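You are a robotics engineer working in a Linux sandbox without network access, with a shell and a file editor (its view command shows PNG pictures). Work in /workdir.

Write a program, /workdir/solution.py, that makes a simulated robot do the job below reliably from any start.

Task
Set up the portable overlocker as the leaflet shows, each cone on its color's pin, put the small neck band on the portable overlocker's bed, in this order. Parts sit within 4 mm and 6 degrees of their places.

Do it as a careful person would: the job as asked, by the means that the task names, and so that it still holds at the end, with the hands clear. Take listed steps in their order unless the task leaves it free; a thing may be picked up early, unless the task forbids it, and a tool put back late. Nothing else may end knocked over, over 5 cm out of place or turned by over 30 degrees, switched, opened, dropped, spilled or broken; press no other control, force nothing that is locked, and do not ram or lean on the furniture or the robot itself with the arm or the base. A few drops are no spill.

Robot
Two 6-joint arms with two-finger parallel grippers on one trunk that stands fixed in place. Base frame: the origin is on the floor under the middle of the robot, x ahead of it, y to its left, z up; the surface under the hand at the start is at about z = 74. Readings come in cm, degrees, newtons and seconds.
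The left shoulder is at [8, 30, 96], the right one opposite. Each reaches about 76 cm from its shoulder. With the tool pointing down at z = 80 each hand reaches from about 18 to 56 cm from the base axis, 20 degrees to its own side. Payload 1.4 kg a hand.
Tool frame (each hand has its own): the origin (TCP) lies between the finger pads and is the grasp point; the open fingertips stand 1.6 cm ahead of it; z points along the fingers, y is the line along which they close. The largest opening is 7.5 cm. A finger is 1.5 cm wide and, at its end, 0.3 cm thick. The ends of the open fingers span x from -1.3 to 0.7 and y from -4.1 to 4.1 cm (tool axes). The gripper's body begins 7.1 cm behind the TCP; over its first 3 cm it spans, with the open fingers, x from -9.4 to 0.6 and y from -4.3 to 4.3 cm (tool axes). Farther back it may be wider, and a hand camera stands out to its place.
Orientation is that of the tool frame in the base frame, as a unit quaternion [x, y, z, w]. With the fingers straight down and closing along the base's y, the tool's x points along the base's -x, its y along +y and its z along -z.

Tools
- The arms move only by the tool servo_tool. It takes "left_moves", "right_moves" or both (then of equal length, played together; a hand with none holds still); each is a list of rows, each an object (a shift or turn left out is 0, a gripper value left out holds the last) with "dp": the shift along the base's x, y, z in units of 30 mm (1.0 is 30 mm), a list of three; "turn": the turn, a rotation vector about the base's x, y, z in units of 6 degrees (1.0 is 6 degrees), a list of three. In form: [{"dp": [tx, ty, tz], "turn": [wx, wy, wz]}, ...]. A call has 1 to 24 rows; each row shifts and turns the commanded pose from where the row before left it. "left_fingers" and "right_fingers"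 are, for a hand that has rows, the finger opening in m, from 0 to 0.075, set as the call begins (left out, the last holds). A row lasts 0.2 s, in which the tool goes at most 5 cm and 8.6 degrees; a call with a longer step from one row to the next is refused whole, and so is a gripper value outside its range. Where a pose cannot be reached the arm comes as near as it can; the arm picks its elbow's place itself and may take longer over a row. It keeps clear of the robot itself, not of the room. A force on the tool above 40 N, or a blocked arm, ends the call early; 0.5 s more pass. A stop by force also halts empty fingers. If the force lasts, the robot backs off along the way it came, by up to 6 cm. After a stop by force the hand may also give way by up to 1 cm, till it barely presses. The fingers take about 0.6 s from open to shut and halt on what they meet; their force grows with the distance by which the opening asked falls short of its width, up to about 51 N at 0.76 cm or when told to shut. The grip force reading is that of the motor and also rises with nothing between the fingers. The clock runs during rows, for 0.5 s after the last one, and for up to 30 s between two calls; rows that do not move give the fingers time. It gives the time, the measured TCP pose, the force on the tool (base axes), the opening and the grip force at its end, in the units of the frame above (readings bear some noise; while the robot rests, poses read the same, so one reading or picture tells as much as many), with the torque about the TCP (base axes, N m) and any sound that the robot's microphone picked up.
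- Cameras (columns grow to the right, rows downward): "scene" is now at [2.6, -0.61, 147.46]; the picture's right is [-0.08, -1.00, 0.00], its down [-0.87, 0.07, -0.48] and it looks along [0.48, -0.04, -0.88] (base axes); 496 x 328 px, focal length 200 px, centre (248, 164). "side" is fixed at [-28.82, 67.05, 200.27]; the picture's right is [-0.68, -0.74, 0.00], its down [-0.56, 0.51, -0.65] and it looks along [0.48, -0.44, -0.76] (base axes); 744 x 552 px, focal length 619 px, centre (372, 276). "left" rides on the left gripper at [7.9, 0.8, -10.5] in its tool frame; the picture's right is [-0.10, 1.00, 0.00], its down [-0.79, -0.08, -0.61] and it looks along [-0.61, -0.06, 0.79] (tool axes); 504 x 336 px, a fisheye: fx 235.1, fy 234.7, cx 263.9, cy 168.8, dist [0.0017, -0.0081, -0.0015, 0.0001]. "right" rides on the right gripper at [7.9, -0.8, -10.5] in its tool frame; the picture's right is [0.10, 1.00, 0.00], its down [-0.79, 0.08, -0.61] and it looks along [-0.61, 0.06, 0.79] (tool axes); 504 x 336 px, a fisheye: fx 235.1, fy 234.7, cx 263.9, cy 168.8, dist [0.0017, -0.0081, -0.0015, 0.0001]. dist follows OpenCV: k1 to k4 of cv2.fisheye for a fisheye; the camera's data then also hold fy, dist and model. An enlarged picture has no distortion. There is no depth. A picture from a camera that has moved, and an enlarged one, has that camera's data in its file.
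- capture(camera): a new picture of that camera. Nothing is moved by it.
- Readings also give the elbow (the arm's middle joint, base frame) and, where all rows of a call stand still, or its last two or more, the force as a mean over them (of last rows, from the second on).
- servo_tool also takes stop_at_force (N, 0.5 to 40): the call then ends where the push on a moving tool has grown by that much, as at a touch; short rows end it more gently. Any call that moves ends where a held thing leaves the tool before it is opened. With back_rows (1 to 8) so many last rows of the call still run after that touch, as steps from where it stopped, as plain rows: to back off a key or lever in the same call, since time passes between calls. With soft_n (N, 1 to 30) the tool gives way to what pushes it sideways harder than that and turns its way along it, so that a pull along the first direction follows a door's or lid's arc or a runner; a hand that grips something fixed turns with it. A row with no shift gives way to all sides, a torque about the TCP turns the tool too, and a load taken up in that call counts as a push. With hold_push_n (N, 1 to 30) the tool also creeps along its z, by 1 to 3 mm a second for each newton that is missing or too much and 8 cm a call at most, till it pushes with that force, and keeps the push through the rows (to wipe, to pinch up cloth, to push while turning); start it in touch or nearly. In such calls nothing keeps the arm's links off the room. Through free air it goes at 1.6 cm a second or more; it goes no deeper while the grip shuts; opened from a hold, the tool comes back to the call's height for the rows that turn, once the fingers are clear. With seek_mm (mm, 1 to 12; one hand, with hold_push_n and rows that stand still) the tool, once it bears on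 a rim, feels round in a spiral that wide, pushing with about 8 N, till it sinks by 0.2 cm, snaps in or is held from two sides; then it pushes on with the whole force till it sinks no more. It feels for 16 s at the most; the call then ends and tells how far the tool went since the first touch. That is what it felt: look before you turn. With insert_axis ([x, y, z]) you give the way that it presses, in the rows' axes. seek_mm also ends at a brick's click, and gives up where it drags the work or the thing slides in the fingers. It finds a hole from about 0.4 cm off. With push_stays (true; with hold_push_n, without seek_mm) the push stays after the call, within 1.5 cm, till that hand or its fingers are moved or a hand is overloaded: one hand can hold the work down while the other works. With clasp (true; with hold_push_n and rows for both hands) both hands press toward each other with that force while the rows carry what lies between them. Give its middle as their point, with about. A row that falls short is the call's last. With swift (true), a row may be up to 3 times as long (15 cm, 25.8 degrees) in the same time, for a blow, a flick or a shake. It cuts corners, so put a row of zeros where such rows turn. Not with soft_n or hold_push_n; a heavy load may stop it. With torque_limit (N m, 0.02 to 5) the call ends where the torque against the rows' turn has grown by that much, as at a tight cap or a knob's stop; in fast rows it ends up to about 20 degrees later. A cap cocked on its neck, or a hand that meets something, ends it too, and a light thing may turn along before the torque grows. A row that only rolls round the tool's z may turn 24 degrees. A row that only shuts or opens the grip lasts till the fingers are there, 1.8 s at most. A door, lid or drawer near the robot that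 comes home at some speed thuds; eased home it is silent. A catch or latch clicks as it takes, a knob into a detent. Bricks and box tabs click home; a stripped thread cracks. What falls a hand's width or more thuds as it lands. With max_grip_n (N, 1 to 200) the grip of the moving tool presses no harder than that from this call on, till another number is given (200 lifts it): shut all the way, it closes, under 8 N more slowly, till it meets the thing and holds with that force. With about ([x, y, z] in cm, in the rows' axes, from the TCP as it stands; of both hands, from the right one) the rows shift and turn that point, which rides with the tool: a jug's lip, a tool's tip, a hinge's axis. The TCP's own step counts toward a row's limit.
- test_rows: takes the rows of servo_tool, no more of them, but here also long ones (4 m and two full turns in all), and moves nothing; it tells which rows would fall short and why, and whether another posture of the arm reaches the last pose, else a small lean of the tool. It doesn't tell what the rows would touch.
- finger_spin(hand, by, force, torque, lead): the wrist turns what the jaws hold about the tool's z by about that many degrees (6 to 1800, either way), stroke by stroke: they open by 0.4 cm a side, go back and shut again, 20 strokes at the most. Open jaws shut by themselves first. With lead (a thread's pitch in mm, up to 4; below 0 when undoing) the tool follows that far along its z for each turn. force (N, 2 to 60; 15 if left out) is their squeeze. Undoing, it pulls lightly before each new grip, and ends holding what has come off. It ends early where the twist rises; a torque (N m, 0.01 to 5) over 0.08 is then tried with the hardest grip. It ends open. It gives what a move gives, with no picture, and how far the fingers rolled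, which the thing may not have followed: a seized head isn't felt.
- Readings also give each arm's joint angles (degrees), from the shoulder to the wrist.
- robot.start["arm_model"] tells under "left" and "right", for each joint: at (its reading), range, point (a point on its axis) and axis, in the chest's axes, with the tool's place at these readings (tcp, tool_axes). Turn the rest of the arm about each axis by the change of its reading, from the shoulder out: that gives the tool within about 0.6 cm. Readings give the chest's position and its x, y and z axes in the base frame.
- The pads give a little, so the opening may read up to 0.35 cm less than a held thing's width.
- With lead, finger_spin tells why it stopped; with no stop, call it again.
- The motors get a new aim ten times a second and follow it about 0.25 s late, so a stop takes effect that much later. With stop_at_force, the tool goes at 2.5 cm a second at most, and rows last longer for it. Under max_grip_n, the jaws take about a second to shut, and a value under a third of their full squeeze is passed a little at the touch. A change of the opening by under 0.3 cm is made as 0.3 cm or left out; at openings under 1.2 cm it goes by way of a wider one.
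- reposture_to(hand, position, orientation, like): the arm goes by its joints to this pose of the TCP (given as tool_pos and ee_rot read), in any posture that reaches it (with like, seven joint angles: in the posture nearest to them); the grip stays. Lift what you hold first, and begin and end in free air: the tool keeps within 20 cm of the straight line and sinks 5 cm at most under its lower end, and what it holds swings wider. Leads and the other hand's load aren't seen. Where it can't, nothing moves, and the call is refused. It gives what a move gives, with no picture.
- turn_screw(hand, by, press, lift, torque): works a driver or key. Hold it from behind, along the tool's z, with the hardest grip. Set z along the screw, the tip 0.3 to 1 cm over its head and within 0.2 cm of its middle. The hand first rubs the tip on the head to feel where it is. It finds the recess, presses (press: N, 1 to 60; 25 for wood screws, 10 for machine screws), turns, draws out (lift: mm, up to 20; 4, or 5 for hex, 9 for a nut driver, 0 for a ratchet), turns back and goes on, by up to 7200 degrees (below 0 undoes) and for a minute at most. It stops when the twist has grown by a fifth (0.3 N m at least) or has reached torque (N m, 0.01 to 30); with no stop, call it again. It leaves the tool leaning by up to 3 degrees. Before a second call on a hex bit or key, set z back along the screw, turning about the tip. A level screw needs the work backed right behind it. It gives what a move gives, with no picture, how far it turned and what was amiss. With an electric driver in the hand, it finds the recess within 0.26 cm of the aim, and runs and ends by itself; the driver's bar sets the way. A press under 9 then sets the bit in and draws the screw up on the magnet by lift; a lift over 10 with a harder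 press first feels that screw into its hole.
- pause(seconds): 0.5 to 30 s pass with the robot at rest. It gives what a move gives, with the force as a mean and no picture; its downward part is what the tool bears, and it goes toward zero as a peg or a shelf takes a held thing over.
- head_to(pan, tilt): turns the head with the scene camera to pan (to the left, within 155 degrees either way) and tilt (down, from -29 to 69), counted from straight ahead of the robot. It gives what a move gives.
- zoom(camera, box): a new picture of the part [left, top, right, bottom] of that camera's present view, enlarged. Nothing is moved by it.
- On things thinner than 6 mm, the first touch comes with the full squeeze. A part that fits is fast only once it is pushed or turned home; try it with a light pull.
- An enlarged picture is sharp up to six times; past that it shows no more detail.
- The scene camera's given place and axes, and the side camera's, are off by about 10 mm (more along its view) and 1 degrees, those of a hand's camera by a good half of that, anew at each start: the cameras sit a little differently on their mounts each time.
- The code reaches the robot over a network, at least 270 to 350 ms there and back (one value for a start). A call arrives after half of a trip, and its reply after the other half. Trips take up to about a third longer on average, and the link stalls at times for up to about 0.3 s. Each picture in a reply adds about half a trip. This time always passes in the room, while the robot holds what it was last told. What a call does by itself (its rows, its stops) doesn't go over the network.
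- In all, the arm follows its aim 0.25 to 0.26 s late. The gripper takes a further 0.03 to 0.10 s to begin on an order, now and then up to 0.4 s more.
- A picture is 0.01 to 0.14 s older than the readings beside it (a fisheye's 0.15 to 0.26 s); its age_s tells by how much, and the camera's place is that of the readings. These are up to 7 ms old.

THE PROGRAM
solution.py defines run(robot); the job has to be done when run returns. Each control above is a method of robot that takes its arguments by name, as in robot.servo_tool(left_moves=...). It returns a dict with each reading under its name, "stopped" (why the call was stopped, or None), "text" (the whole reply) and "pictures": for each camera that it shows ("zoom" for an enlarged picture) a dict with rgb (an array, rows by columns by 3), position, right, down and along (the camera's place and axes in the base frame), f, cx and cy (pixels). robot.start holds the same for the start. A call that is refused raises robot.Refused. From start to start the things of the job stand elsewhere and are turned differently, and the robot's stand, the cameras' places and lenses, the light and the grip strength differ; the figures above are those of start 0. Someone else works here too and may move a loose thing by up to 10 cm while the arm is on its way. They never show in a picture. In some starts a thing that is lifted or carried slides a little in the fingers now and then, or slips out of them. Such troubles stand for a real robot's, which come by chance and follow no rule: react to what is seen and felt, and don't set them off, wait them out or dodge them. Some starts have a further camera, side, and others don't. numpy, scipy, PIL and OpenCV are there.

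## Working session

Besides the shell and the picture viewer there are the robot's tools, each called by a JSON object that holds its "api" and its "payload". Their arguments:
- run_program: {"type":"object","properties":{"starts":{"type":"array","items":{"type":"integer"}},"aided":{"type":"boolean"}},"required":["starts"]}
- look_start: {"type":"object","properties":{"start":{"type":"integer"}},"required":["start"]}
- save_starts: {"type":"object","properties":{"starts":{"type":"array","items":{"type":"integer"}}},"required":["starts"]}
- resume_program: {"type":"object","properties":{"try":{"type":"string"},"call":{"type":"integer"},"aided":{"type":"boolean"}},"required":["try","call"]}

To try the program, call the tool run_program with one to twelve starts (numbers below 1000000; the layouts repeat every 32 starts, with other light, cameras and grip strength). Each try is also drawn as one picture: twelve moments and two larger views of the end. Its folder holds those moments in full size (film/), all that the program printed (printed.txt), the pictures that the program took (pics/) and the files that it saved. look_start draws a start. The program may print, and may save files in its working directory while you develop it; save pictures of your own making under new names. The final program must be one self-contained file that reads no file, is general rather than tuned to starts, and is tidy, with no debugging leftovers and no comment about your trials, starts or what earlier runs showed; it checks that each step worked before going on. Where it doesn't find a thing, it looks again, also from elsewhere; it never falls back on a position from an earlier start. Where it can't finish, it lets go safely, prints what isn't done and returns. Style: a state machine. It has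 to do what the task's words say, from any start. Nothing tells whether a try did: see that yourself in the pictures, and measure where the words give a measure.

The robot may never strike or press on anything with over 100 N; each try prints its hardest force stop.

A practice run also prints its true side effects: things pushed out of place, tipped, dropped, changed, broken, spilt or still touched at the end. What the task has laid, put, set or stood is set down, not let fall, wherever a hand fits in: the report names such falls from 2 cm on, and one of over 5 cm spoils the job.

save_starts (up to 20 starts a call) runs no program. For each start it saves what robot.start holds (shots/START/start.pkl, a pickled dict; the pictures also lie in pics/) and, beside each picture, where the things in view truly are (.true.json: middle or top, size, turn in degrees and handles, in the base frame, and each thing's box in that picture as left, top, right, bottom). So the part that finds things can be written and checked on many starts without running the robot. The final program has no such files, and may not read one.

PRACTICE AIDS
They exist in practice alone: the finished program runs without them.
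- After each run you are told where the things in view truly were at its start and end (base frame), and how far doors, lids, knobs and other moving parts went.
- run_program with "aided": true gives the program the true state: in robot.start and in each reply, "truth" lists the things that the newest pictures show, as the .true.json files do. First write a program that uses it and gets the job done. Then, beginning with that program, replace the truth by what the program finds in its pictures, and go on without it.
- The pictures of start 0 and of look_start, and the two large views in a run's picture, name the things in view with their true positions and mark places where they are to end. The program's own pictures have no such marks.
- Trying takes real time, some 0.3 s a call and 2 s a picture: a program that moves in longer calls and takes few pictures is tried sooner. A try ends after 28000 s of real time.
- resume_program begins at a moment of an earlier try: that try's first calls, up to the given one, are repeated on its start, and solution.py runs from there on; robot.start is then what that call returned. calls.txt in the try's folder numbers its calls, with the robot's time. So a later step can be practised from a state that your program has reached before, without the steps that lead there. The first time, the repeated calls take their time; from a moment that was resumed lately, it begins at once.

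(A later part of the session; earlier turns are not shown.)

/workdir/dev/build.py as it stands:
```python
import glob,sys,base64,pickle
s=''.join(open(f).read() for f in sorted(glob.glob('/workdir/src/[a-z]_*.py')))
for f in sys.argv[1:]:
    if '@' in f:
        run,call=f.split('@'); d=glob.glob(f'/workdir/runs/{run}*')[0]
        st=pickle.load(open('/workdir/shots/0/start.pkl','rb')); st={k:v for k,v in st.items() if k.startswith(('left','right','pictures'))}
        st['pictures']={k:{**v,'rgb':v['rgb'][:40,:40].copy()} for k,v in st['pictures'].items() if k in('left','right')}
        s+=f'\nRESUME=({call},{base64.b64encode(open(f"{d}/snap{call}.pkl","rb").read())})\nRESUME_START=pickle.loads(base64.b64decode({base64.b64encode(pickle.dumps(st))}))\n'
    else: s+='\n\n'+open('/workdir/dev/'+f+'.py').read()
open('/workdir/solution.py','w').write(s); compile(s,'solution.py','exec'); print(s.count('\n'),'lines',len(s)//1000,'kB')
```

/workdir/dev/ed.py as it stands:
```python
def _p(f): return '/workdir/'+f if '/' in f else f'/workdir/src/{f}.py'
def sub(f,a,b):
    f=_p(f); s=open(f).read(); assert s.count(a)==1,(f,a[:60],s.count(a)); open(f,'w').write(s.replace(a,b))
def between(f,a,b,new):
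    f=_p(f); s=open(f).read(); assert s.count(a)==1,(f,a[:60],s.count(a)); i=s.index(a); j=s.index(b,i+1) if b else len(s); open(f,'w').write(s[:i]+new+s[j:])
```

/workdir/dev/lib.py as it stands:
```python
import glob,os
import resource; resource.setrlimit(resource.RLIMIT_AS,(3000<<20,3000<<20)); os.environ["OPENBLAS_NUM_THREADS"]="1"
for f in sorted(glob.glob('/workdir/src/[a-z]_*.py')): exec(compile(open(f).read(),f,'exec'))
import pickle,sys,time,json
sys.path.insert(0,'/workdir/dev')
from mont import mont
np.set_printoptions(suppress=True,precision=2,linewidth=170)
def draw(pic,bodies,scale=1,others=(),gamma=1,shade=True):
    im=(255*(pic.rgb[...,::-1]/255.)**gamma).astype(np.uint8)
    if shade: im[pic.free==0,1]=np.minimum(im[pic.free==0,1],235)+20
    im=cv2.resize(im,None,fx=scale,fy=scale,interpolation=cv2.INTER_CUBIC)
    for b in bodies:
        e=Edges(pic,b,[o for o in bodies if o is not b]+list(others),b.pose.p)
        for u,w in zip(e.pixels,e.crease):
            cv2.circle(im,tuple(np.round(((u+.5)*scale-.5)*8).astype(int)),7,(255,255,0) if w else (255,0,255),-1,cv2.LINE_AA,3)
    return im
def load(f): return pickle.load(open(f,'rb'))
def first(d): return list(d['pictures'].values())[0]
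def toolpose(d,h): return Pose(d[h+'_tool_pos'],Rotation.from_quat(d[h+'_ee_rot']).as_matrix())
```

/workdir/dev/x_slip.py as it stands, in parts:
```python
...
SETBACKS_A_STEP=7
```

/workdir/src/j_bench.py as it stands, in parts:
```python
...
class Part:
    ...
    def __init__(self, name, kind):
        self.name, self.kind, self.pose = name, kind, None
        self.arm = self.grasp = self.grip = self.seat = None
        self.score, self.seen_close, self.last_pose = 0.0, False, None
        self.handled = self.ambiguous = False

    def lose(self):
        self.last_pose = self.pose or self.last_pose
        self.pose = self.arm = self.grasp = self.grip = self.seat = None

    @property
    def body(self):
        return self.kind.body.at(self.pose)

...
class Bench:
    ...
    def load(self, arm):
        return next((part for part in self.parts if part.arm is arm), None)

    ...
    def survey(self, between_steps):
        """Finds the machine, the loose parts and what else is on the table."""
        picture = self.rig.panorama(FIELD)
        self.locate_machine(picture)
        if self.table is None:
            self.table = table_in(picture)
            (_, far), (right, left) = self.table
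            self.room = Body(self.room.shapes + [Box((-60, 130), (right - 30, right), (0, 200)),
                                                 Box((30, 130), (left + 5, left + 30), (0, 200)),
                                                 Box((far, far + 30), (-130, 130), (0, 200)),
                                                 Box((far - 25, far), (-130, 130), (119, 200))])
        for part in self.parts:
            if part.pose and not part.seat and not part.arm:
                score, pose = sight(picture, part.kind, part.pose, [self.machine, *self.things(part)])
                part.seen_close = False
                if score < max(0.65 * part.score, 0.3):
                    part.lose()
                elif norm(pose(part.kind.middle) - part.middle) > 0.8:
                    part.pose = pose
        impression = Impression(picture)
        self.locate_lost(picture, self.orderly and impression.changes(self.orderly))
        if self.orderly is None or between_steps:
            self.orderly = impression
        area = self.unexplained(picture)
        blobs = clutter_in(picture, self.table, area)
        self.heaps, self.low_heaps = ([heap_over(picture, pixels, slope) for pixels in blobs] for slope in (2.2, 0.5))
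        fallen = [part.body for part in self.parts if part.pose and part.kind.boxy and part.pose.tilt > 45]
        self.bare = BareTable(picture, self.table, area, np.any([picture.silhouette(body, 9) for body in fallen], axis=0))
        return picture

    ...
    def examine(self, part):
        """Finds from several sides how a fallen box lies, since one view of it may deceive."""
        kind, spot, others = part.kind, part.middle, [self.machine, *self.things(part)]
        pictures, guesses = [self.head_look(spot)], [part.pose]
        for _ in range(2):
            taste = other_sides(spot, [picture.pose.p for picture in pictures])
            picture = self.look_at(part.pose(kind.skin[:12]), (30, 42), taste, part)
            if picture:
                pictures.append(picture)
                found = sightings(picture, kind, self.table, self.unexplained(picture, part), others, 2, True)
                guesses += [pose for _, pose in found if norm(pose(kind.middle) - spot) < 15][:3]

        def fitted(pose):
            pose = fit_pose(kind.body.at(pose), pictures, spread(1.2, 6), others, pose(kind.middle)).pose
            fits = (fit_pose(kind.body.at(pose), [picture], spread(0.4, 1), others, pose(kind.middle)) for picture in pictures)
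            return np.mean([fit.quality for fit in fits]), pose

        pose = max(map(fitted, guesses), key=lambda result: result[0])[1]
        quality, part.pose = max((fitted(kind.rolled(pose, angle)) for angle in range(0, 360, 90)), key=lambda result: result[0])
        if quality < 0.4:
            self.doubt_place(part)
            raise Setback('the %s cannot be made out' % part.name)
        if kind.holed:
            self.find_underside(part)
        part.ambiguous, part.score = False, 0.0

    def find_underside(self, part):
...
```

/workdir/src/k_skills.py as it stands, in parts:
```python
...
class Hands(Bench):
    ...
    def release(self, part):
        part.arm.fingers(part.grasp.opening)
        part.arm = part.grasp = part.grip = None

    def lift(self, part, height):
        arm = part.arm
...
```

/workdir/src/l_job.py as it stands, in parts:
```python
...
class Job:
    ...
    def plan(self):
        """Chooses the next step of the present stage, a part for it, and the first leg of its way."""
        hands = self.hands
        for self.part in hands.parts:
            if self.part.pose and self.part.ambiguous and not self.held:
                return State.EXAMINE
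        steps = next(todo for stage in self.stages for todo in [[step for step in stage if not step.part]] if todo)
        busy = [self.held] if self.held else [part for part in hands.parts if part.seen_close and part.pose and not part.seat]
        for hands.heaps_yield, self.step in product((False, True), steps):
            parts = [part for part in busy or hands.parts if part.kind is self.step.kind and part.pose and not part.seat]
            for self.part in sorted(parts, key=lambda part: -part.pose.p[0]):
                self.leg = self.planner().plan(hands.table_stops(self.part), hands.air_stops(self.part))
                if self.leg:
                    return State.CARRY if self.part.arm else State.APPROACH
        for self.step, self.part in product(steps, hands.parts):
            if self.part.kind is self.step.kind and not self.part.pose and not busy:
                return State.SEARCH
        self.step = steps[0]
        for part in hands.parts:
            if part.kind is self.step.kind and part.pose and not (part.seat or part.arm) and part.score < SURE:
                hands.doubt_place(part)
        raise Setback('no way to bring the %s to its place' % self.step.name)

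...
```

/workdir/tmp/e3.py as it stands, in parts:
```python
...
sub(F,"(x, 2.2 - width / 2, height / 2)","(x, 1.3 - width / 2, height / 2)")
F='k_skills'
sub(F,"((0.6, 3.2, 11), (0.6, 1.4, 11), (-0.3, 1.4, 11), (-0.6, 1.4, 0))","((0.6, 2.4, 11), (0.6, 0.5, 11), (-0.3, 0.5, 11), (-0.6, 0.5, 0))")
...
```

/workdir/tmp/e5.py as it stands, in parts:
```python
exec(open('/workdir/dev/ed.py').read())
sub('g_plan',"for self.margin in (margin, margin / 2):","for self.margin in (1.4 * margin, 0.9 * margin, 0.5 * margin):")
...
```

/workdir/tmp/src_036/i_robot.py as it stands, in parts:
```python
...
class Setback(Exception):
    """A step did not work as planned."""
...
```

```bash
cd /workdir; cat dev/dbg.py; cat dev/off.py
```

```text
import pickle,time,traceback,os
np.set_printoptions(suppress=True,precision=2,linewidth=200)
T0=time.time(); DBG={'n':0,'truth':None,'calls':0}; LOGF=open('log.txt','w')
def say(*a): print(f'[{DBG["calls"]}|{DBG.get("clock",0):.0f}|{time.time()-T0:.0f}]',*a,flush=True,file=LOGF)
_call=Rig.call
def call(self,control,**kw):
    try: r=_call(self,control,**kw)
    except Exception as e: say('REFUSED',control,e); raise
    DBG['calls']+=1; DBG['clock']=r.get('clock',DBG.get('clock',0))
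    if r.get('truth') and r.get('pictures'): DBG['truth']=r['truth']
    if r.get('stopped'): say('STOPPED',str(r['stopped'])[:110])
    if 'sound' in r.get('text','').lower(): say('SOUND',[l for l in r['text'].split('\n') if 'sound' in l.lower()])
    DBG['last']=r
    return r
Rig.call=call
def overlay(pic,bodies,tag,others=(),scale=2):
    im=cv2.resize((255*(pic.rgb[...,::-1]/255.)**.75).astype(np.uint8),None,fx=scale,fy=scale,interpolation=cv2.INTER_CUBIC)
    for b in bodies:
        e=Edges(pic,b,[o for o in bodies if o is not b]+list(others),b.pose.p)
        for u,w in zip(e.pixels,e.crease):
            cv2.circle(im,tuple(np.round(((u+.5)*scale-.5)*8).astype(int)),6,(255,255,0) if w else (255,0,255),-1,cv2.LINE_AA,3)
    cv2.imwrite(f'o{DBG["calls"]:04d}_{tag}.jpg',im,[1,85])
def true_machine():
    for t in DBG['truth'] or []:
        if 'top' in t: DBG['M']=upright(t['top'],t['yaw'])@Pose((11,17,-9.5))
    return DBG.get('M')
def versus(bench,part):
    M=true_machine()
    if M is None: return ''
    mine=bench.machine.pose.local(part.middle); C=[t for t in DBG['truth'] if t['name'].split()[-1]==part.name.split()[-1] and 'centre' in t]
    if not C: return 'untold'
    t=min(C,key=lambda t:norm(M.local(t['centre'])-mine))
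    return f"err {mine-M.local(t['centre'])} true tilt {t.get('tilt')} yaw {t.get('yaw')}"
_refit=Bench.refit
def refit(self,part,pictures,cov,search=True,widen=False):
    b=part.pose; q=_refit(self,part,pictures,cov,search,widen); d=b.twist_to(part.pose)
    say(f'refit {part.name} q{q:.2f} at',self.machine.pose.local(part.pose.p),f't{part.pose.tilt:.1f} y{part.pose.yaw:.1f} d{norm(d[:3]):.2f}/{norm(d[3:]):.1f}',versus(self,part))
    for i,p in enumerate(pictures): overlay(p,[part.body,self.machine],part.name.split()[-1]+str(i),self.things(part))
    return q
Bench.refit=refit
_learn=Arm.learn
def learn(self,pic,lm,others):
    b=self.tool; f=_learn(self,pic,lm,others); d=b.twist_to(self.tool)
    if f<.5 or norm(d[:3])>.3 or norm(d[3:])>.6 or not self.calibrated: say(f'learn {self.name} q{f:.2f} n{DBG["fit"].agreed:.0f}',d if f else '')
    if not self.calibrated: overlay(pic,[lm],'cal',others,1)
    return f
Arm.learn=learn
_fm=Arm.find_mount
def fm(self,pic):
    q,m=_fm(self,pic); say(f'mount {self.name} q{q:.2f}',self.given_mount.twist_to(m),pic.white); return q,m
Arm.find_mount=fm
_survey=Bench.survey
def survey(self,*a):
    p=_survey(self,*a); overlay(p,[self.machine]+[q.body for q in self.parts if q.pose],'survey',scale=1)
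    lost=[q.name for q in self.parts if not q.pose]; say('survey M',self.machine.pose.p,f'{self.machine.pose.yaw:.1f}','lost',lost,'heaps',len(self.heaps))
    return p
Bench.survey=survey
_ex=Bench.examine
def examine(self,part):
    b=part.pose; _ex(self,part); say('examined',b(part.kind.middle),f't{b.tilt:.0f} ->',part.middle,f't{part.pose.tilt:.0f} z',part.pose.R[:,2],versus(self,part))
Bench.examine=examine
_sh=shows_holes
def shows_holes(p,pose):
    r=_sh(p,pose); say('holes',r,f'facing {unit(p.pose.p-pose.p)@pose.R[:,2]:.2f}'); overlay(p,[Body(extension_shapes(),pose)],'under'); return r
_lower=Hands.lower
def lower(self,part,goal,force,least):
    b=goal.local(part.pose.p); h=_lower(self,part,goal,force,least); say(f'lower F{force} from {b} h {h:.2f}',goal.local(part.pose.p)[:2],part.arm.force.round()); return h
Hands.lower=lower
_grip=Hands.grip
def grip(self,part,arm,grasp,hold):
    try: _grip(self,part,arm,grasp,hold)
    finally: say('grip',arm.opening,'of',grasp.width)
Hands.grip=grip
_follow=Arm.follow
def follow(self,path,speed):
    ok=_follow(self,path,speed)
    if not ok: say('MISS joints',self.joints,'path',np.round(path).astype(int).tolist(),txt(DBG['last']))
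    return ok
Arm.follow=follow
def traced(name):
    f=getattr(Job,name)
    def g(self):
        if name not in('plan','survey'): say('==',name.upper(),self.step.name)
        try: r=f(self)
        except Setback as e: say('!! SETBACK',e); raise
        if name=='plan' and r not in(State.SEARCH,State.EXAMINE):
            l=self.leg; d=lambda s:s and f'{s.cost:.1f}(t{angle_between(s.tool.R[:,2],-Z):.0f} h{heading(s.tool.R[:,2]):.0f})'
            say(f'== PLAN {self.step.name} {l.cost:.1f} {l.arm.name} w{l.grasp.width}',self.part.pose.p,d(l.pick),d(l.place),'final' if l.final else f'via {l.target.p} {l.target.yaw:.0f}/{l.target.tilt:.0f}','air' if l.taker else '','yield' if self.hands.heaps_yield else '')
        return r
    setattr(Job,name,g)
for _s in State:
    if _s is not State.END: traced(_s.name.lower())
def txt(r): return (r['text'].split('clock')[0]+'|'+r['text'].split('head pan')[1][20:]).replace('\n',' ')[:600]
FITS=[]; _fit=fit_pose
def fit_pose(body,pictures,covariance,others=(),pivot=None,search=True,thorough=False):
    pics=[(int(p.rgb.sum()),p.pose,p.white,list(p.blockers)) for p in pictures]
    f=DBG['fit']=_fit(body,pictures,covariance,others,pivot,search,thorough)
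    if pictures[0].rgb.shape[1]<600 and len(FITS)<400: FITS.append(dict(call=DBG['calls'],pics=pics,body=body,cov=covariance,others=list(others),pivot=pivot,search=search,fit=f,truth=DBG['truth']))
    return f
def dump():
    import sys,types
    m=types.ModuleType(__name__); m.__dict__.update(globals()); sys.modules[__name__]=m
    pickle.dump(FITS,open('fits.pkl','wb'))
_run=run
def run(robot):
    try: _run(robot)
    finally: dump(); print(f'real {time.time()-T0:.0f}s, cpu {time.process_time():.0f}s, {DBG["calls"]} calls, {__import__("resource").getrusage(0).ru_maxrss>>10} MB')
SETBACKS_A_STEP=int(5)
import io,base64
def snapshot(job):
    import sys,types
    m=types.ModuleType(__name__); m.__dict__.update(globals()); sys.modules[__name__]=m
    kinds=[s.kind for s in job.steps]
    class P(pickle.Pickler):
        def persistent_id(s,o):
            if o is job.robot: return 'robot'
            if isinstance(o,Kind): return kinds.index(o)
    with open(f'snap{DBG["calls"]}.pkl','wb') as f: P(f).dump(job.__dict__)
def restore(job,data):
    kinds=[s.kind for s in job.steps]; robot=job.robot
    class U(pickle.Unpickler):
        def persistent_load(s,k): return robot if k=='robot' else kinds[k]
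        def find_class(s,m,n): return globals()[n] if n in globals() and not m.startswith(('numpy','scipy','builtins','copyreg')) else super().find_class(m,n)
    job.__dict__.update(U(io.BytesIO(data)).load())
_plan=Job.plan
def plan(self):
    snapshot(self); return _plan(self)
Job.plan=plan
RESUME=None
_init=Job.__init__
def init(self,robot):
    if RESUME is None: return _init(self,robot)
    class Fake: start=RESUME_START
    _init(self,Fake); self.robot=robot; restore(self,base64.b64decode(RESUME[1])); DBG['calls']=RESUME[0]
    Job.start=lambda self:State.PLAN
Job.__init__=init
# offline: restore a snapshot as a Job without robot
exec(open('/workdir/dev/lib.py').read())
import io
def restore(run,call=None):
    d=glob.glob(f'/workdir/runs/{run}')[0]; st=load('/workdir/shots/0/start.pkl')
    class Fake:
        start=st
        class Refused(Exception): pass
    job=Job(Fake); kinds=[s.kind for s in job.steps]
    class U(pickle.Unpickler):
        def persistent_load(s,k): return Fake if k=='robot' else kinds[k]
        def find_class(s,m,n): return globals()[n] if n in globals() and not m.startswith(('numpy','scipy','builtins','copyreg')) else super().find_class(m,n)
    job.__dict__.update(U(open(f'{d}/snap{call}.pkl','rb')).load())
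    for s in job.steps:
        if not hasattr(s,'rise'): s.rise=s.mouth-s.drop+1.8
    return job
def snaps(run): return sorted(int(f.split('snap')[-1][:-4]) for f in glob.glob(f'/workdir/runs/{run}/snap*'))
def dsc(s): return s and f'{s.cost:.1f}(t{angle_between(s.tool.R[:,2],-Z):.0f} h{heading(s.tool.R[:,2]):.0f})'
def course(job,arm,a,b,opening,part=None,grip=None):
    t=time.time(); c=Course(arm,a,b,opening,job.hands.obstacles(arm,part),part and grip(part.kind.skin)); p=c.find(job.hands.generator,2.)
    if p is None: return f'NONE {time.time()-t:.1f}s gaps {c.end_gaps}'
    p=np.array(p); fine=np.vstack([np.linspace(u,v,10) for u,v in zip(p,p[1:])]); P=Posture(arm.side,fine)
    return f'{len(p)}pt {travel(p[1:],p[:-1]).sum():.0f}/{travel(a,b):.0f} z{P.p[:,2].max():.0f} {time.time()-t:.1f}s'
def rehearse(job):
    t=time.time()
    try: job.plan()
    except Setback as e: return f'{e} {time.time()-t:.0f}s'
    l,part,arm=job.leg,job.part,job.leg.arm
    s=f"{job.step.name[-7:]} {l.cost:.1f} {arm.name[0]} w{l.grasp.width} {dsc(l.pick)} {dsc(l.place)} {'' if l.final else 'air' if l.taker else 'table'} {time.time()-t:.0f}s"
    if l.pick:
        grip=l.pick.tool.inv()@part.pose; rise=job.step.rise if l.final else 0 if l.taker else part.kind.lift
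        s+=' | '+course(job,arm,arm.joints,arm.posture_for(l.pick.tool.shifted(l.pick.way)),l.grasp.opening)
        s+=' | '+course(job,arm,arm.posture_for(l.pick.tool.shifted(part.kind.lift*Z)),arm.posture_for(l.place.tool.shifted(rise*Z)),l.grasp.width,part,grip)
    return s
if __name__=='__main__' and len(sys.argv)>1:
    for a in sys.argv[1:]:
        run,calls=(a.split('@')+[''])[:2]
        for c in map(int,calls.split(',')) if calls else snaps(run): print(run[9:],c,rehearse(restore(run,c)),flush=True)
```

```bash
cd /workdir; grep -h -E "examined|cannot be made" runs/04*/log.txt runs/039*/log.txt | sed 's/  */ /g' | cut -c1-190 | awk '!s[substr($0,index($0,"]"),60)]++' | head -30; grep -l -i "dropped" runs/03[0-6]*/* 2>/dev/null | head
```

```text
[94|196|136] examined [ 25.14 -52.2 77.8 ] t1 -> [ 25.21 -52.46 77.62] t3 z [0. 0.04 1. ] err [ 0.01 -0.09 0.02] true tilt 0 yaw -103.0
[98|210|137] examined [45.55 -2.15 78.15] t179 -> [45.4 -2.19 78.55] t1 z [0.01 0.01 1. ] err [ 0.07 -0.04 0.15] true tilt 0 yaw -81.0
[98|194|127] examined [ 32.31 -41.53 83.77] t90 -> [ 32.41 -41.77 83.47] t90 z [ 0.3 0.95 -0. ] err [ 0.13 -0.13 -0.13] true tilt 90 yaw -17.0
[86|200|125] examined [ 38.58 -48.18 76.84] t89 -> [ 38.56 -48.22 76.87] t87 z [-0.54 0.84 0.05] err [ 0.3 -0.14 -0.33] true tilt 90 yaw -148.0
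[140|331|227] examined [79.08 -4.08 82.87] t95 -> [ 78.91 -11.05 76.48] t29 z [ 0.49 -0.02 0.87] err [38.93 22.83 -3.02] true tilt 91 yaw -174.0
[140|326|148] examined [ 35.71 -41.69 77.98] t1 -> [ 35.67 -41.72 77.95] t3 z [-0.05 0.01 1. ] err [ 0.04 0.07 -0.15] true tilt 2 yaw 90.0
[88|189|138] !! SETBACK the bed extension cannot be made out
[149|360|322] examined [ 21.49 -14.65 77.21] t74 -> [ 20.74 -13.98 79.66] t106 z [-0.96 -0.05 -0.27] err [ 0.05 -0. 0.06] true tilt 72 yaw 13.0
[175|417|390] examined [ 21.7 -14.72 76.98] t103 -> [ 21. -11.84 78.47] t71 z [0.95 0.04 0.32] err [ 0.31 2.14 -1.13] true tilt 72 yaw 13.0
[225|504|475] examined [ 43.89 -45.52 76.37] t179 -> [ 43.65 -45.28 77.01] t176 z [-0.07 0.01 -1. ] err [ 0.12 -0.03 0.21] true tilt 0 yaw 80.0
[249|567|551] examined [ 43.9 -45.55 76.34] t179 -> [ 43.71 -45.33 76.78] t177 z [ 0.03 -0.03 -1. ] err [ 0.19 -0.09 -0.02] true tilt 0 yaw 80.0
[273|627|623] examined [ 43.89 -45.53 76.36] t179 -> [ 43.64 -45.26 76.91] t177 z [ 0.05 -0. -1. ] err [ 0.11 -0.01 0.11] true tilt 0 yaw 80.0
[296|688|690] examined [ 43.89 -45.53 76.36] t179 -> [ 43.53 -45.12 76.86] t0 z [-0. -0.01 1. ] err [0.01 0.12 0.06] true tilt 0 yaw 80.0
[92|190|137] examined [ 20.81 -23.74 76.6 ] t101 -> [ 20.66 -17.11 77.22] t101 z [-0.98 0.01 -0.19] err [ 2.82 5.17 -0.38] true tilt 180 yaw 0.0
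[117|244|193] examined [ 20.71 -23.62 77.06] t102 -> [ 17.63 -22.27 77.71] t180 z [-0.01 0. -1. ] err [-0.16 -0.01 0.11] true tilt 180 yaw 0.0
[137|294|254] examined [ 20.81 -23.74 76.6 ] t101 -> [ 17.66 -22.29 77.63] t180 z [-0. 0. -1.] err [-0.14 -0.03 0.03] true tilt 180 yaw 0.0
[156|337|297] examined [ 20.85 -23.74 76.69] t102 -> [ 17.64 -22.27 77.69] t180 z [-0. 0. -1.] err [-0.15 -0.01 0.09] true tilt 180 yaw 0.0
[172|382|345] examined [ 20.71 -23.61 77.05] t102 -> [ 17.66 -22.28 77.66] t180 z [-0. 0. -1.] err [-0.14 -0.02 0.06] true tilt 180 yaw 0.0
[191|426|393] examined [ 20.81 -23.73 76.6 ] t101 -> [ 17.68 -22.28 77.67] t180 z [ 0.01 0. -1. ] err [-0.12 -0.02 0.07] true tilt 180 yaw 0.0
[212|473|439] examined [ 20.81 -23.74 76.59] t101 -> [ 17.7 -22.31 77.6 ] t179 z [ 0.01 0. -1. ] err [-0.09 -0.05 -0. ] true tilt 180 yaw 0.0
[229|524|496] examined [ 20.78 -23.74 76.6 ] t102 -> [ 17.66 -22.28 77.68] t180 z [-0. 0. -1.] err [-0.14 -0.02 0.08] true tilt 180 yaw 0.0
[247|576|547] examined [ 20.85 -23.75 76.69] t102 -> [ 17.67 -22.29 77.65] t180 z [ 0. 0.01 -1. ] err [-0.13 -0.03 0.05] true tilt 180 yaw 0.0
[267|624|594] examined [ 20.72 -23.61 77.04] t102 -> [ 17.69 -22.34 77.5 ] t180 z [-0. -0.01 -1. ] err [-0.1 -0.08 -0.1 ] true tilt 180 yaw 0.0
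[285|673|645] examined [ 20.7 -23.58 77.05] t100 -> [ 17.71 -22.34 77.52] t179 z [ 0.01 -0.01 -1. ] err [-0.08 -0.07 -0.08] true tilt 180 yaw 0.0
[302|717|685] examined [ 20.71 -23.62 77.04] t102 -> [ 17.66 -22.26 77.71] t180 z [ 0. -0. -1.] err [-0.14 -0. 0.11] true tilt 180 yaw 0.0
[324|772|727] examined [ 20.71 -23.61 77.04] t102 -> [ 17.78 -21.73 77.01] t178 z [-0.02 0.03 -1. ] err [-0.02 0.53 -0.59] true tilt 180 yaw 0.0
[343|818|770] examined [ 20.81 -23.74 76.59] t101 -> [ 17.73 -22.32 77.55] t179 z [ 0.01 -0. -1. ] err [-0.07 -0.06 -0.05] true tilt 180 yaw 0.0
[358|862|808] examined [ 20.85 -23.74 76.69] t102 -> [ 17.83 -21.24 77.34] t178 z [ 0.03 -0.02 -1. ] err [ 0.03 1.02 -0.26] true tilt 180 yaw 0.0
[378|910|849] examined [ 20.71 -23.62 77.04] t102 -> [ 19.11 -19.72 78.55] t93 z [-1. 0.01 -0.05] err [1.29 2.55 0.95] true tilt 180 yaw 0.0
[399|956|894] examined [ 20.85 -23.74 76.67] t102 -> [ 17.68 -22.3 77.61] t180 z [ 0. 0. -1.] err [-0.11 -0.04 0.01] true tilt 180 yaw 0.0
runs/034_start15/log.txt
runs/034_start15/printed.txt
runs/034_start15/solution.py
runs/034_start17/solution.py
runs/034_start18/log.txt
runs/034_start18/printed.txt
runs/034_start18/solution.py
runs/034_start22/log.txt
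runs/034_start22/printed.txt
runs/034_start22/solution.py
```

```bash
cd /workdir; cat > /tmp/e1.py <<'EOF'
exec(open('/workdir/dev/ed.py').read())
sub('j_bench',"        self.handled = self.ambiguous = False\n","        self.handled = self.ambiguous = self.examined = False\n")
sub('j_bench',"        self.pose = self.arm = self.grasp = self.grip = self.seat = None\n\n    @property\n    def body","        self.pose = self.arm = self.grasp = self.grip = self.seat = None\n        self.examined = False\n\n    @property\n    def body")
sub('j_bench',"            if part.pose and not part.seat and not part.arm:\n","            if part.pose and not (part.seat or part.arm or part.examined):\n")
sub('j_bench',"        part.ambiguous, part.score = False, 0.0\n","        part.ambiguous, part.examined, part.score = False, True, 0.0\n")
sub('k_skills',"        part.arm = part.grasp = part.grip = None\n","        part.arm = part.grasp = part.grip = None\n        part.examined = False\n")
sub('l_job',"""        hands = self.hands
        for self.part in hands.parts:
            if self.part.pose and self.part.ambiguous""","""        hands = self.hands
        if self.step.setbacks > SETBACKS_A_STEP + 1 and not self.step.part:
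            raise Setback('the %s has taken too many attempts' % self.step.name)
        for self.part in hands.parts:
            if self.part.pose and self.part.ambiguous""")
EOF
python /tmp/e1.py; python dev/build.py dbg; ls shots/12 shots/12/pics; cat shots/12/pics/*scene*.true.json | python -c "
import json,sys
for t in json.load(sys.stdin): print({k:v for k,v in t.items() if k!='box'})" | cut -c1-200
```

```text
2779 lines 140 kB
shots/12:
pics
start.pkl

shots/12/pics:
000_left.json
000_left.png
000_left.true.json
000_right.json
000_right.png
000_right.true.json
000_scene.json
000_scene.png
000_scene.true.json
000_side.json
000_side.png
000_side.true.jsonTraceback (most recent call last):
  File "<string>", line 3, in <module>
    for t in json.load(sys.stdin): print({k:v for k,v in t.items() if k!='box'})
                                                         ^^^^^^^
AttributeError: 'str' object has no attribute 'items'
```

{"api": "look_start", "payload": {"start": 12}}

```text
clock: 0.0
left_tool_pos: [29.26, 57.02, 88.66]
left_ee_rot: [-0.003, 1.0, 0.005, 0.001]
left_force: [-0.7, 0.3, -0.4]
left_wrist_torque: [-0.02, 0.01, 0.0]
left_opening: 7.5
left_grasp_force: 0.0
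left_joint angles: [-44.2, 27.5, 0.0, 91.8, 60.3, 90.3, -43.9]
left_elbow: [16.21, 39.9, 119.4]
right_tool_pos: [30.81, -30.12, 88.42]
right_ee_rot: [-0.003, 1.0, -0.003, 0.002]
right_force: [0.0, 0.2, 0.1]
right_wrist_torque: [-0.01, -0.03, -0.03]
right_opening: 7.5
right_grasp_force: 0.1
right_joint angles: [0.0, 8.3, 0.0, 117.9, 53.6, 90.3, -0.3]
right_elbow: [11.81, -30.0, 122.1]
chest position: [0.01, -0.01, 96.0]
chest axes: [[1.0, 0.0, 0.0], [0.0, 1.0, 0.0], [0.0, 0.0, 1.0]]
head pan, tilt: [1.4, 62.6]
pictures: runs/043_start12/pics/000_scene.png, runs/043_start12/pics/000_right.png, runs/043_start12/pics/000_left.png, runs/043_start12/pics/000_side.png
```

View /workdir/runs/043_start12/pics/000_side.png

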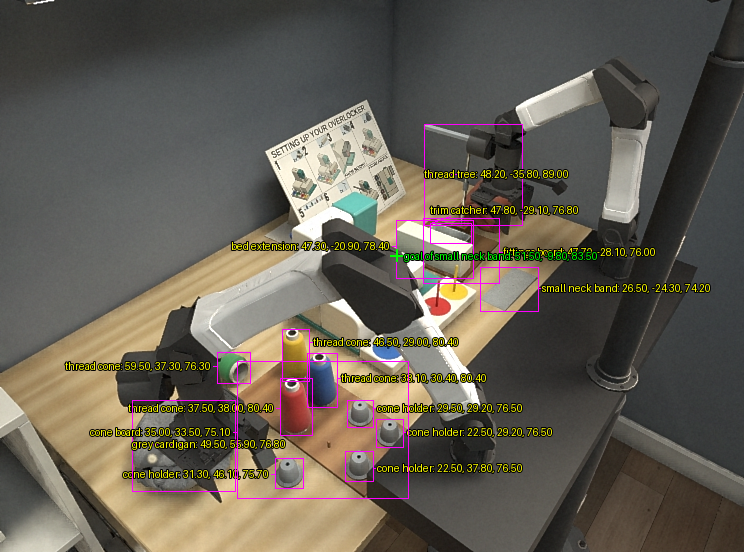

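```bash
cd /workdir; cat src/d_models.py; sed -n 1,160p src/e_arm.py
```

```text
# --------------------------------------------------------------------------- the things of the job

# The overlocker's frame lies on the table under the tree's socket, with x along the row of pins.
PINS = {'blue': 12.2, 'green': 5.2, 'red': -5.2, 'yellow': -12.2}
PLATE_TOP, PIN_TOP, SOCKET_TOP, BASE_TOP, BED_TOP = 3.5, 11.0, 6.7, 2.2, 9.5
MACHINE_MIDDLE, TRAY = np.array([0, -12, 5.0]), (9.66, -29.7)


def machine_shapes():
    shapes = [
        Box((-16.07, 15.8), (-4.65, 3.88), (0, PLATE_TOP), 0.27, 'white'),
        Box((-16.08, 16.0), (-26.95, -4.78), (0.5, 2.36), 0.4, 'teal', 0.7, foot=0.5),
        Box((-10.23, 0.97), (-26.45, -7.23), (BASE_TOP, BED_TOP), 0.27, 'white', crease=0.3),
        Hull([(x, y, z) for x in (1, 15.8) for y, z in ((-16, 2), (-5, 2), (-5, 8), (-5.8, 10), (-8, 10.9), (-16, 10.9))]),
        Box((1.1, 15.86), (-26.65, -15.8), (BASE_TOP, BED_TOP), 0.3, 'white', 0.5, foot=0),
        Hull([(x, y, z) for x in (0.98, 16) for y, z in ((-26.8, 8.9), (-26.8, 9.6), (-26, 11.2), (-24, 12.6), (-15.7, 12.6), (-15.7, 8.9))]),
        Box((4.1, 16.1), (-23.0, -15.8), (7, 25.6), 1.7, 'white', 0.3, foot=0),
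        Box((-3.72, 4.14), (-22.96, -16.05), (16.7, 25.54), 0.6, 'teal', foot=1),
        Box((-2.6, 0.3), (-23.4, -17.8), (BED_TOP, 10.6), weight=0),
        Box((-1.8, 0.3), (-21.3, -17.8), (BED_TOP, 16.7), weight=0),
        Box((5, 15), (-24.6, -23), (20.5, 23.5), weight=0),
        Box((16, 17.9), (-23, -16), (9, 16), weight=0),
        Lathe(*TRAY, [(0.53, 0.8), (0.53, 2.15), (0.43, 2.25)], 'teal', foot=0.5, core=(5.44, 2.2)),
        Patch(*TRAY, 2.26, 0.26, 'lit', 0.4, (5.44, 2.2), mouth=True),
        Wire([(-9.9, -26.5, 2.35), (0.7, -26.5, 2.35)], unit(Z + 0.6 * Y), 'teal'),
        Wire([(1.4, -26.7, 2.35), (15.5, -26.7, 2.35)], unit(Z + 0.6 * Y), 'teal'),
        Box((-1.09, 1.09), (-1.09, 1.09), (PLATE_TOP, SOCKET_TOP), 0, 'grey', crease=0.5, step=0.2, foot=1),
        Patch(0, 0, SOCKET_TOP, 0.05, 'dark', core=(0.5, 0.5))]
    for colour, x in PINS.items():
        shapes += [Patch(x, 0, PLATE_TOP, 3.28, colour, step=0.3),
                   Lathe(x, 0, [(0.29, PLATE_TOP), (0.29, PIN_TOP - 0.2), (0.15, PIN_TOP)], colour, foot=0, step=0.3)]
    return shapes + [Lathe(-13.15, y, [(0.3, BASE_TOP), (0.3, 3.6)], 'metal', 0.5, foot=0) for y in (-23, -11)]


def cone_shapes(colour):
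    return [Lathe(0, 0, [(2.75, 1.05), (2.84, 1.55), (2.05, 9.8), (1.67, 10.39)], colour, foot=0.5),
            Lathe(0, 0, [(1.29, 10.39), (1.15, 11.3)], 'white', 0.6),
            Lathe(0, 0, [(2.33, 0), (2.3, 1.05)], 'white', 0.3),
            Patch(0, 0, 11.3, 0.84, 'dark', 0.6), Patch(0, 0, -0.01, 1.97, 'lit', facing=-1, mouth=True)]


def holder_shapes():
    return [Lathe(0, 0, [(2.39, 0), (2.39, 0.4)], 'grey', crease=0.7, foot=0.7),
            Lathe(0, 0, [(1.74, 0.4), (1.52, 3.0), (1.2, 3.4)], 'grey', crease=0.5, foot=0),
            Patch(0, 0, 3.4, 0.36, 'dark'), Patch(0, 0, 0.41, 1.75, 'lit', 0.6, mouth=True)]


def extension_shapes():
    return [Box((-9.6, 9.6), (-2.75, 2.75), (0, 7.3), 0.35, 'white', crease=0.3)]


def catcher_shapes():
    core = (4.92, 1.67)
    shell = Lathe(0, 0, [(0.28, 0), (0.49, 0.09), (0.58, 0.3), (0.58, 4)], 'grey', core=core)
    shell.solid = False
    return [shell, Patch(0, 0, 4.01, 0.32, 'lit', 0.7, core, mouth=True), Patch(0, 0, 4.01, 0.56, 'lit', 0.5, core),
            Box((-5.1, 5.1), (-1.85, 1.85), (0, 0.25), weight=0),
            *(Box((-5.2, 5.2), (2.0 * s, 2.25 * s), (0.4, 4), weight=0) for s in (1, -1)),
            *(Box((5.25 * s, 5.5 * s), (-1.95, 1.95), (0.4, 4), weight=0) for s in (1, -1))]


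def tree_shapes():
    return [Lathe(0, 0, [(0.01, 0), (0.1, 0.3)], 'metal', step=0.15, core=(0.38, 0.38)),
            Box((-0.49, 0.49), (-0.49, 0.49), (0.3, 3.4), 0.05, 'metal', foot=0, step=0.15),
            Lathe(0, 0, [(0.45, 3.4), (0.45, 13.9)], 'metal', 0.5, foot=0),
            Lathe(0, 0, [(0.74, 13.9), (0.74, 16.1)], 'grey'),
            Lathe(0, 0, [(0.3, 16.1), (0.3, 27.4)], 'metal', 0.3, foot=0),
            Box((-13.2, 13.2), (-0.7, 0.7), (27.4, 28.4), 0.25, 'pale', foot=1),
            Box((-12.7, 12.7), (-0.1, 0.1), (26.4, 27.4), weight=0)]


def block_shapes():
    """The block that the tree stands in at first, in the tree's frame."""
    return [Box((-2, 2), (-2, 2), (0, 3.2), weight=0)]


def band_shapes():
    return [Box((-8.2, 8.2), (-3.45, 3.45), (0, 0.22), 0, 'grey', foot=1)]


# --------------------------------------------------------------------------- the arms' build

# Joints: azimuth, shoulder, elbow, wrist pitch, wrist yaw, roll.
JOINT_LOW = np.array([-125, -85, 14, -88, -84, -118.0])
JOINT_HIGH = np.array([125, 112, 170, 88, 84, 118.0])
UPPER_ARM, FOREARM, FOREARM_OFFSET, WRIST_LINK = 26.4, 24.5, 6.0, 7.43
WRIST_TO_TCP, HAND_WEIGHT_AT = np.array([4.4, 0, 16.6]), np.array([1.5, 0, 6])
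POINTING_DOWN = np.diag([-1.0, 1, -1])
MAX_OPENING, FINGER_TIP = 7.5, 1.6


def about(axis, angles):
    """Rotation matrices about a coordinate axis (0, 1 or 2), one for each angle."""
    angles = np.radians(np.asarray(angles, float))
    a, b = (axis + 1) % 3, (axis + 2) % 3
    result = np.zeros(angles.shape + (3, 3))
    result[..., axis, axis] = 1
    result[..., a, a] = result[..., b, b] = np.cos(angles)
    result[..., b, a], result[..., a, b] = np.sin(angles), -np.sin(angles)
    return result


def aimed(yaw, tilt):
    """The tool's axes when its fingers lean from straight down by tilt, toward the heading yaw."""
    return about(2, yaw) @ about(1, -tilt) @ POINTING_DOWN


def arm_base(side):
    return np.array([6.0, 30.0 * side, 96.0])


class Posture:
    """Where the links of an arm are, for each row of joint angles."""

    def __init__(self, side, joints):
        self.side, self.joints = side, np.atleast_2d(joints)
        azimuth, shoulder, elbow, pitch, yaw, roll = self.joints.T
        plane = about(2, azimuth)
        self.outward, self.hinge = plane[:, :, 0], plane[:, :, 1]
        self.shoulder = arm_base(side) + 2 * self.outward
        self.elbow = self.shoulder + UPPER_ARM * self.leaning(shoulder)
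        self.forearm = self.elbow + FOREARM_OFFSET * self.leaning(shoulder + elbow - 90)
        self.pitch = self.forearm + FOREARM * self.leaning(shoulder + elbow)
        self.wrist = self.pitch + WRIST_LINK * self.leaning(shoulder + elbow + pitch)
        pitched = plane @ about(1, shoulder + elbow + pitch - 180) @ POINTING_DOWN
        self.yaw_axis = pitched[:, :, 0]
        self.R = pitched @ about(0, yaw) @ about(2, roll)
        self.p = self.wrist + self.R @ WRIST_TO_TCP

    def leaning(self, angles):
        return np.sin(np.radians(angles))[:, None] * self.outward + np.cos(np.radians(angles))[:, None] * Z

    def turning(self, axes, centres):
        """The tool's twist per degree about these axes."""
        axes = np.broadcast_to(axes, self.p.shape)
        return np.c_[np.radians(np.cross(axes, self.p - centres)), axes]

    def error_modes(self):
        """Twists by which the true tool may differ from its reading, each at its usual size."""
        base, zero = arm_base(self.side), np.zeros_like(self.p)
        azimuth = np.radians(self.joints[:, :1])
        swivel, nod = self.turning(Z, base), self.turning(self.hinge, self.pitch)
        overhang = ((self.p - self.pitch) * self.outward).sum(1, keepdims=True) / 15
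        sideways = (np.cross(self.R @ HAND_WEIGHT_AT, -Z) * self.yaw_axis).sum(1, keepdims=True) / 3
        lean, wag = self.turning(self.hinge, self.shoulder), self.turning(self.yaw_axis, self.wrist)
        modes = [0.15 * lean * np.sin(np.radians(self.joints[:, 1:2])), 0.12 * wag * sideways,
                 0.3 * swivel, 0.15 * swivel * np.sin(azimuth), 0.15 * swivel * np.cos(azimuth),
                 0.35 * lean, 0.4 * self.turning(self.hinge, self.elbow), 2.1 * nod, 0.35 * nod * overhang,
                 1.4 * wag, 2.3 * self.turning(self.R[:, :, 2], self.wrist),
                 0.15 * np.c_[zero, self.hinge * self.joints[:, 1:2] / 45]]
        for k, axis in enumerate(np.eye(3)):
            modes += [0.25 * np.c_[self.R[:, :, k], zero], 0.35 * np.c_[zero, self.R[:, :, k]],
                      0.9 * np.c_[zero + axis, zero], 0.5 * self.turning(axis, base), 0.35 * np.c_[zero, zero + axis]]
        modes += [size * np.tile(row, (len(zero), 1)) for size, row in zip(LOCAL_ERROR, np.eye(6))]
        return np.stack(modes, -1)

    def link_balls(self):
        """Centres of the balls that stand for the links; LINK_RADII has their sizes."""
        motor = -4.5 * self.yaw_axis
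        return np.stack([a + share * (b - a) for a, b, shares in (
            (self.shoulder, self.elbow, (0.3, 0.53, 0.76, 1)), (self.forearm, self.pitch, (0, 0.2, 0.4, 0.6, 0.8, 1)),
            (self.pitch, self.wrist, (0.5, 1)), (self.pitch + motor, self.wrist + motor, (0.5, 1))) for share in shares], 1)


LINK_RADII = np.array([4.5, 4.5, 5.5, 6, 6, 4.5, 4, 4, 4, 5, 5, 4.2, 3.8, 3.8])
USUAL_SAG = (1.7, 1.8)  # the first two modes, by which the arm gives way to its weight
LOCAL_ERROR = np.array([0.1, 0.1, 0.1, 0.16, 0.16, 0.16])  # the last six modes, which hold only near one posture


def joints_for(side, p, R):
    """Joint angles for each tool pose, and by how many degrees they keep within their ranges."""
    p, R = np.reshape(p, (-1, 3)), np.reshape(R, (-1, 3, 3))
    wrist = p - R @ WRIST_TO_TCP - arm_base(side)
    azimuth, radius = np.degrees(np.arctan2(wrist[:, 1], wrist[:, 0])), np.hypot(wrist[:, 0], wrist[:, 1])
    local = about(2, -azimuth) @ R
    lean = (np.degrees(np.arctan2(local[:, 0, 2], local[:, 2, 2])) + 60) % 360 - 60
    rest = POINTING_DOWN @ about(1, 180 - lean) @ local
    yaw = np.degrees(np.arctan2(-rest[:, 1, 2], rest[:, 2, 2]))
    roll = np.degrees(np.arctan2(-rest[:, 0, 1], rest[:, 0, 0]))
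    out, up = radius - 2 - WRIST_LINK * np.sin(np.radians(lean)), wrist[:, 2] - WRIST_LINK * np.cos(np.radians(lean))
    lower = np.hypot(FOREARM, FOREARM_OFFSET)
    cosine = (out ** 2 + up ** 2 - UPPER_ARM ** 2 - lower ** 2) / (2 * UPPER_ARM * lower)
    bend = np.arccos(np.clip(cosine, -1, 1))
    shoulder = np.degrees(np.arctan2(out, up) - np.arctan2(lower * np.sin(bend), UPPER_ARM + lower * np.cos(bend)))
    elbow = np.degrees(bend + np.arctan2(FOREARM_OFFSET, FOREARM))
    joints = np.c_[azimuth, shoulder, elbow, lean - shoulder - elbow, yaw, roll]
    room = np.minimum(joints - JOINT_LOW, JOINT_HIGH - joints)
    room[:, 2] = np.minimum(room[:, 2], 400 * (1 - cosine) - 6)
    return joints, np.minimum(room.min(1), 2 * (radius - 10))


def finger_section(z):
    """A finger's thickness and the x of its slanted edge, at this z of the tool frame."""
    levels = [-7, -5.8, -4.5, -1.3, FINGER_TIP]
    return np.interp(z, levels, [2.8, 2.7, 2.15, 0.81, 0.29]), np.interp(z, levels, [-8.8, -8.4, -6.3, -3.1, -0.45])


@lru_cache(maxsize=None)
def hand_balls(side, opening):
    """Rows of x, y, z and radius of the balls that stand for the gripper and its camera."""
    balls = []
    for z in (1.43, 0.9, 0.2, -0.6, -1.5, -2.5, -3.6, -4.8, -6.2):
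        thickness, edge = finger_section(z)
        radius = thickness / 2
        count = int(np.ceil((0.6 - edge - thickness) / max(0.55, 0.9 * thickness))) + 1
        balls += [(x, sign * (opening / 2 + radius), z, radius)
                  for x in np.linspace(edge + radius, 0.6 - radius, count) for sign in (1, -1)]
    balls += [(finger_section(z)[1] + 0.3, sign * (opening / 2 + 0.3), z, 0.3)
              for z in np.arange(-7, -0.5, 0.7) for sign in (1, -1)]
    balls += [(x, y, -8.5, 1.7) for x in (-8, -5.6, -3.2, -0.8) for y in (-3, -1, 1, 3)]
    balls += [(x, y, -7.7, 0.8) for x in (-8.8, 0) for y in (-3.7, -1.9, 0, 1.9, 3.7)]
    balls += [(-4.4, 0, -11.6, 3.6), (-4.4, 0, -14.2, 3.6), (-8.2, 0, -11.3, 2.4), (8.5, 0.8 * side, -11.3, 2.3)]
    balls += [(x, 0.09 * x * side, -9.5 - 0.2 * x, 1.0) for x in (0.5, 2, 3.5, 5)]
    return np.array(balls)


@lru_cache(maxsize=None)
def hand_shapes(opening):
    """The gripper, as it hides things from a camera."""
    hulls = [[(x, y, z) for x in (-9.4, 0.6) for y in (-4.5, 4.5) for z in (-6.3, -10)],
             [(x, y, z) for x in (-9.5, -1.2) for y in (-3.2, 3.2) for z in (-9, -17)]]
    for sign in (1, -1):
        for levels in ((FINGER_TIP, -1.3), (-1.3, -4.5), (-4.5, -5.8), (-5.8, -8.5)):
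            hulls.append([(x, sign * (opening / 2 + y), z) for z in levels for thickness, edge in [finger_section(z)]
                          for x in (edge, 0.6) for y in (0, thickness)])
    return [Hull(corners, 0.15) for corners in hulls]


def finger_edges(opening):
    """The fingers' outline as their own camera sees it."""
    shapes = []
    for sign in (1, -1):
        def line(corners, outward, weight=1.0):
            return Wire([(x, sign * (opening / 2 + y), z) for x, y, z in corners], outward, 'dark', weight)
        shapes += [line([(0.6, 0.3, 1.45), (0.6, 0.81, -1.3), (0.6, 2.15, -4.5)], sign * Y),
                   line([(-0.76, 0, 1.2), (-1.88, 0.02, 0), (-3.3, 0.12, -1.5), (-4.63, 0.2, -3)], -sign * Y),
                   line([(0.6, 0.1, FINGER_TIP), (0.6, 0.2, FINGER_TIP)], Z, 4.0)]
    return shapes
```

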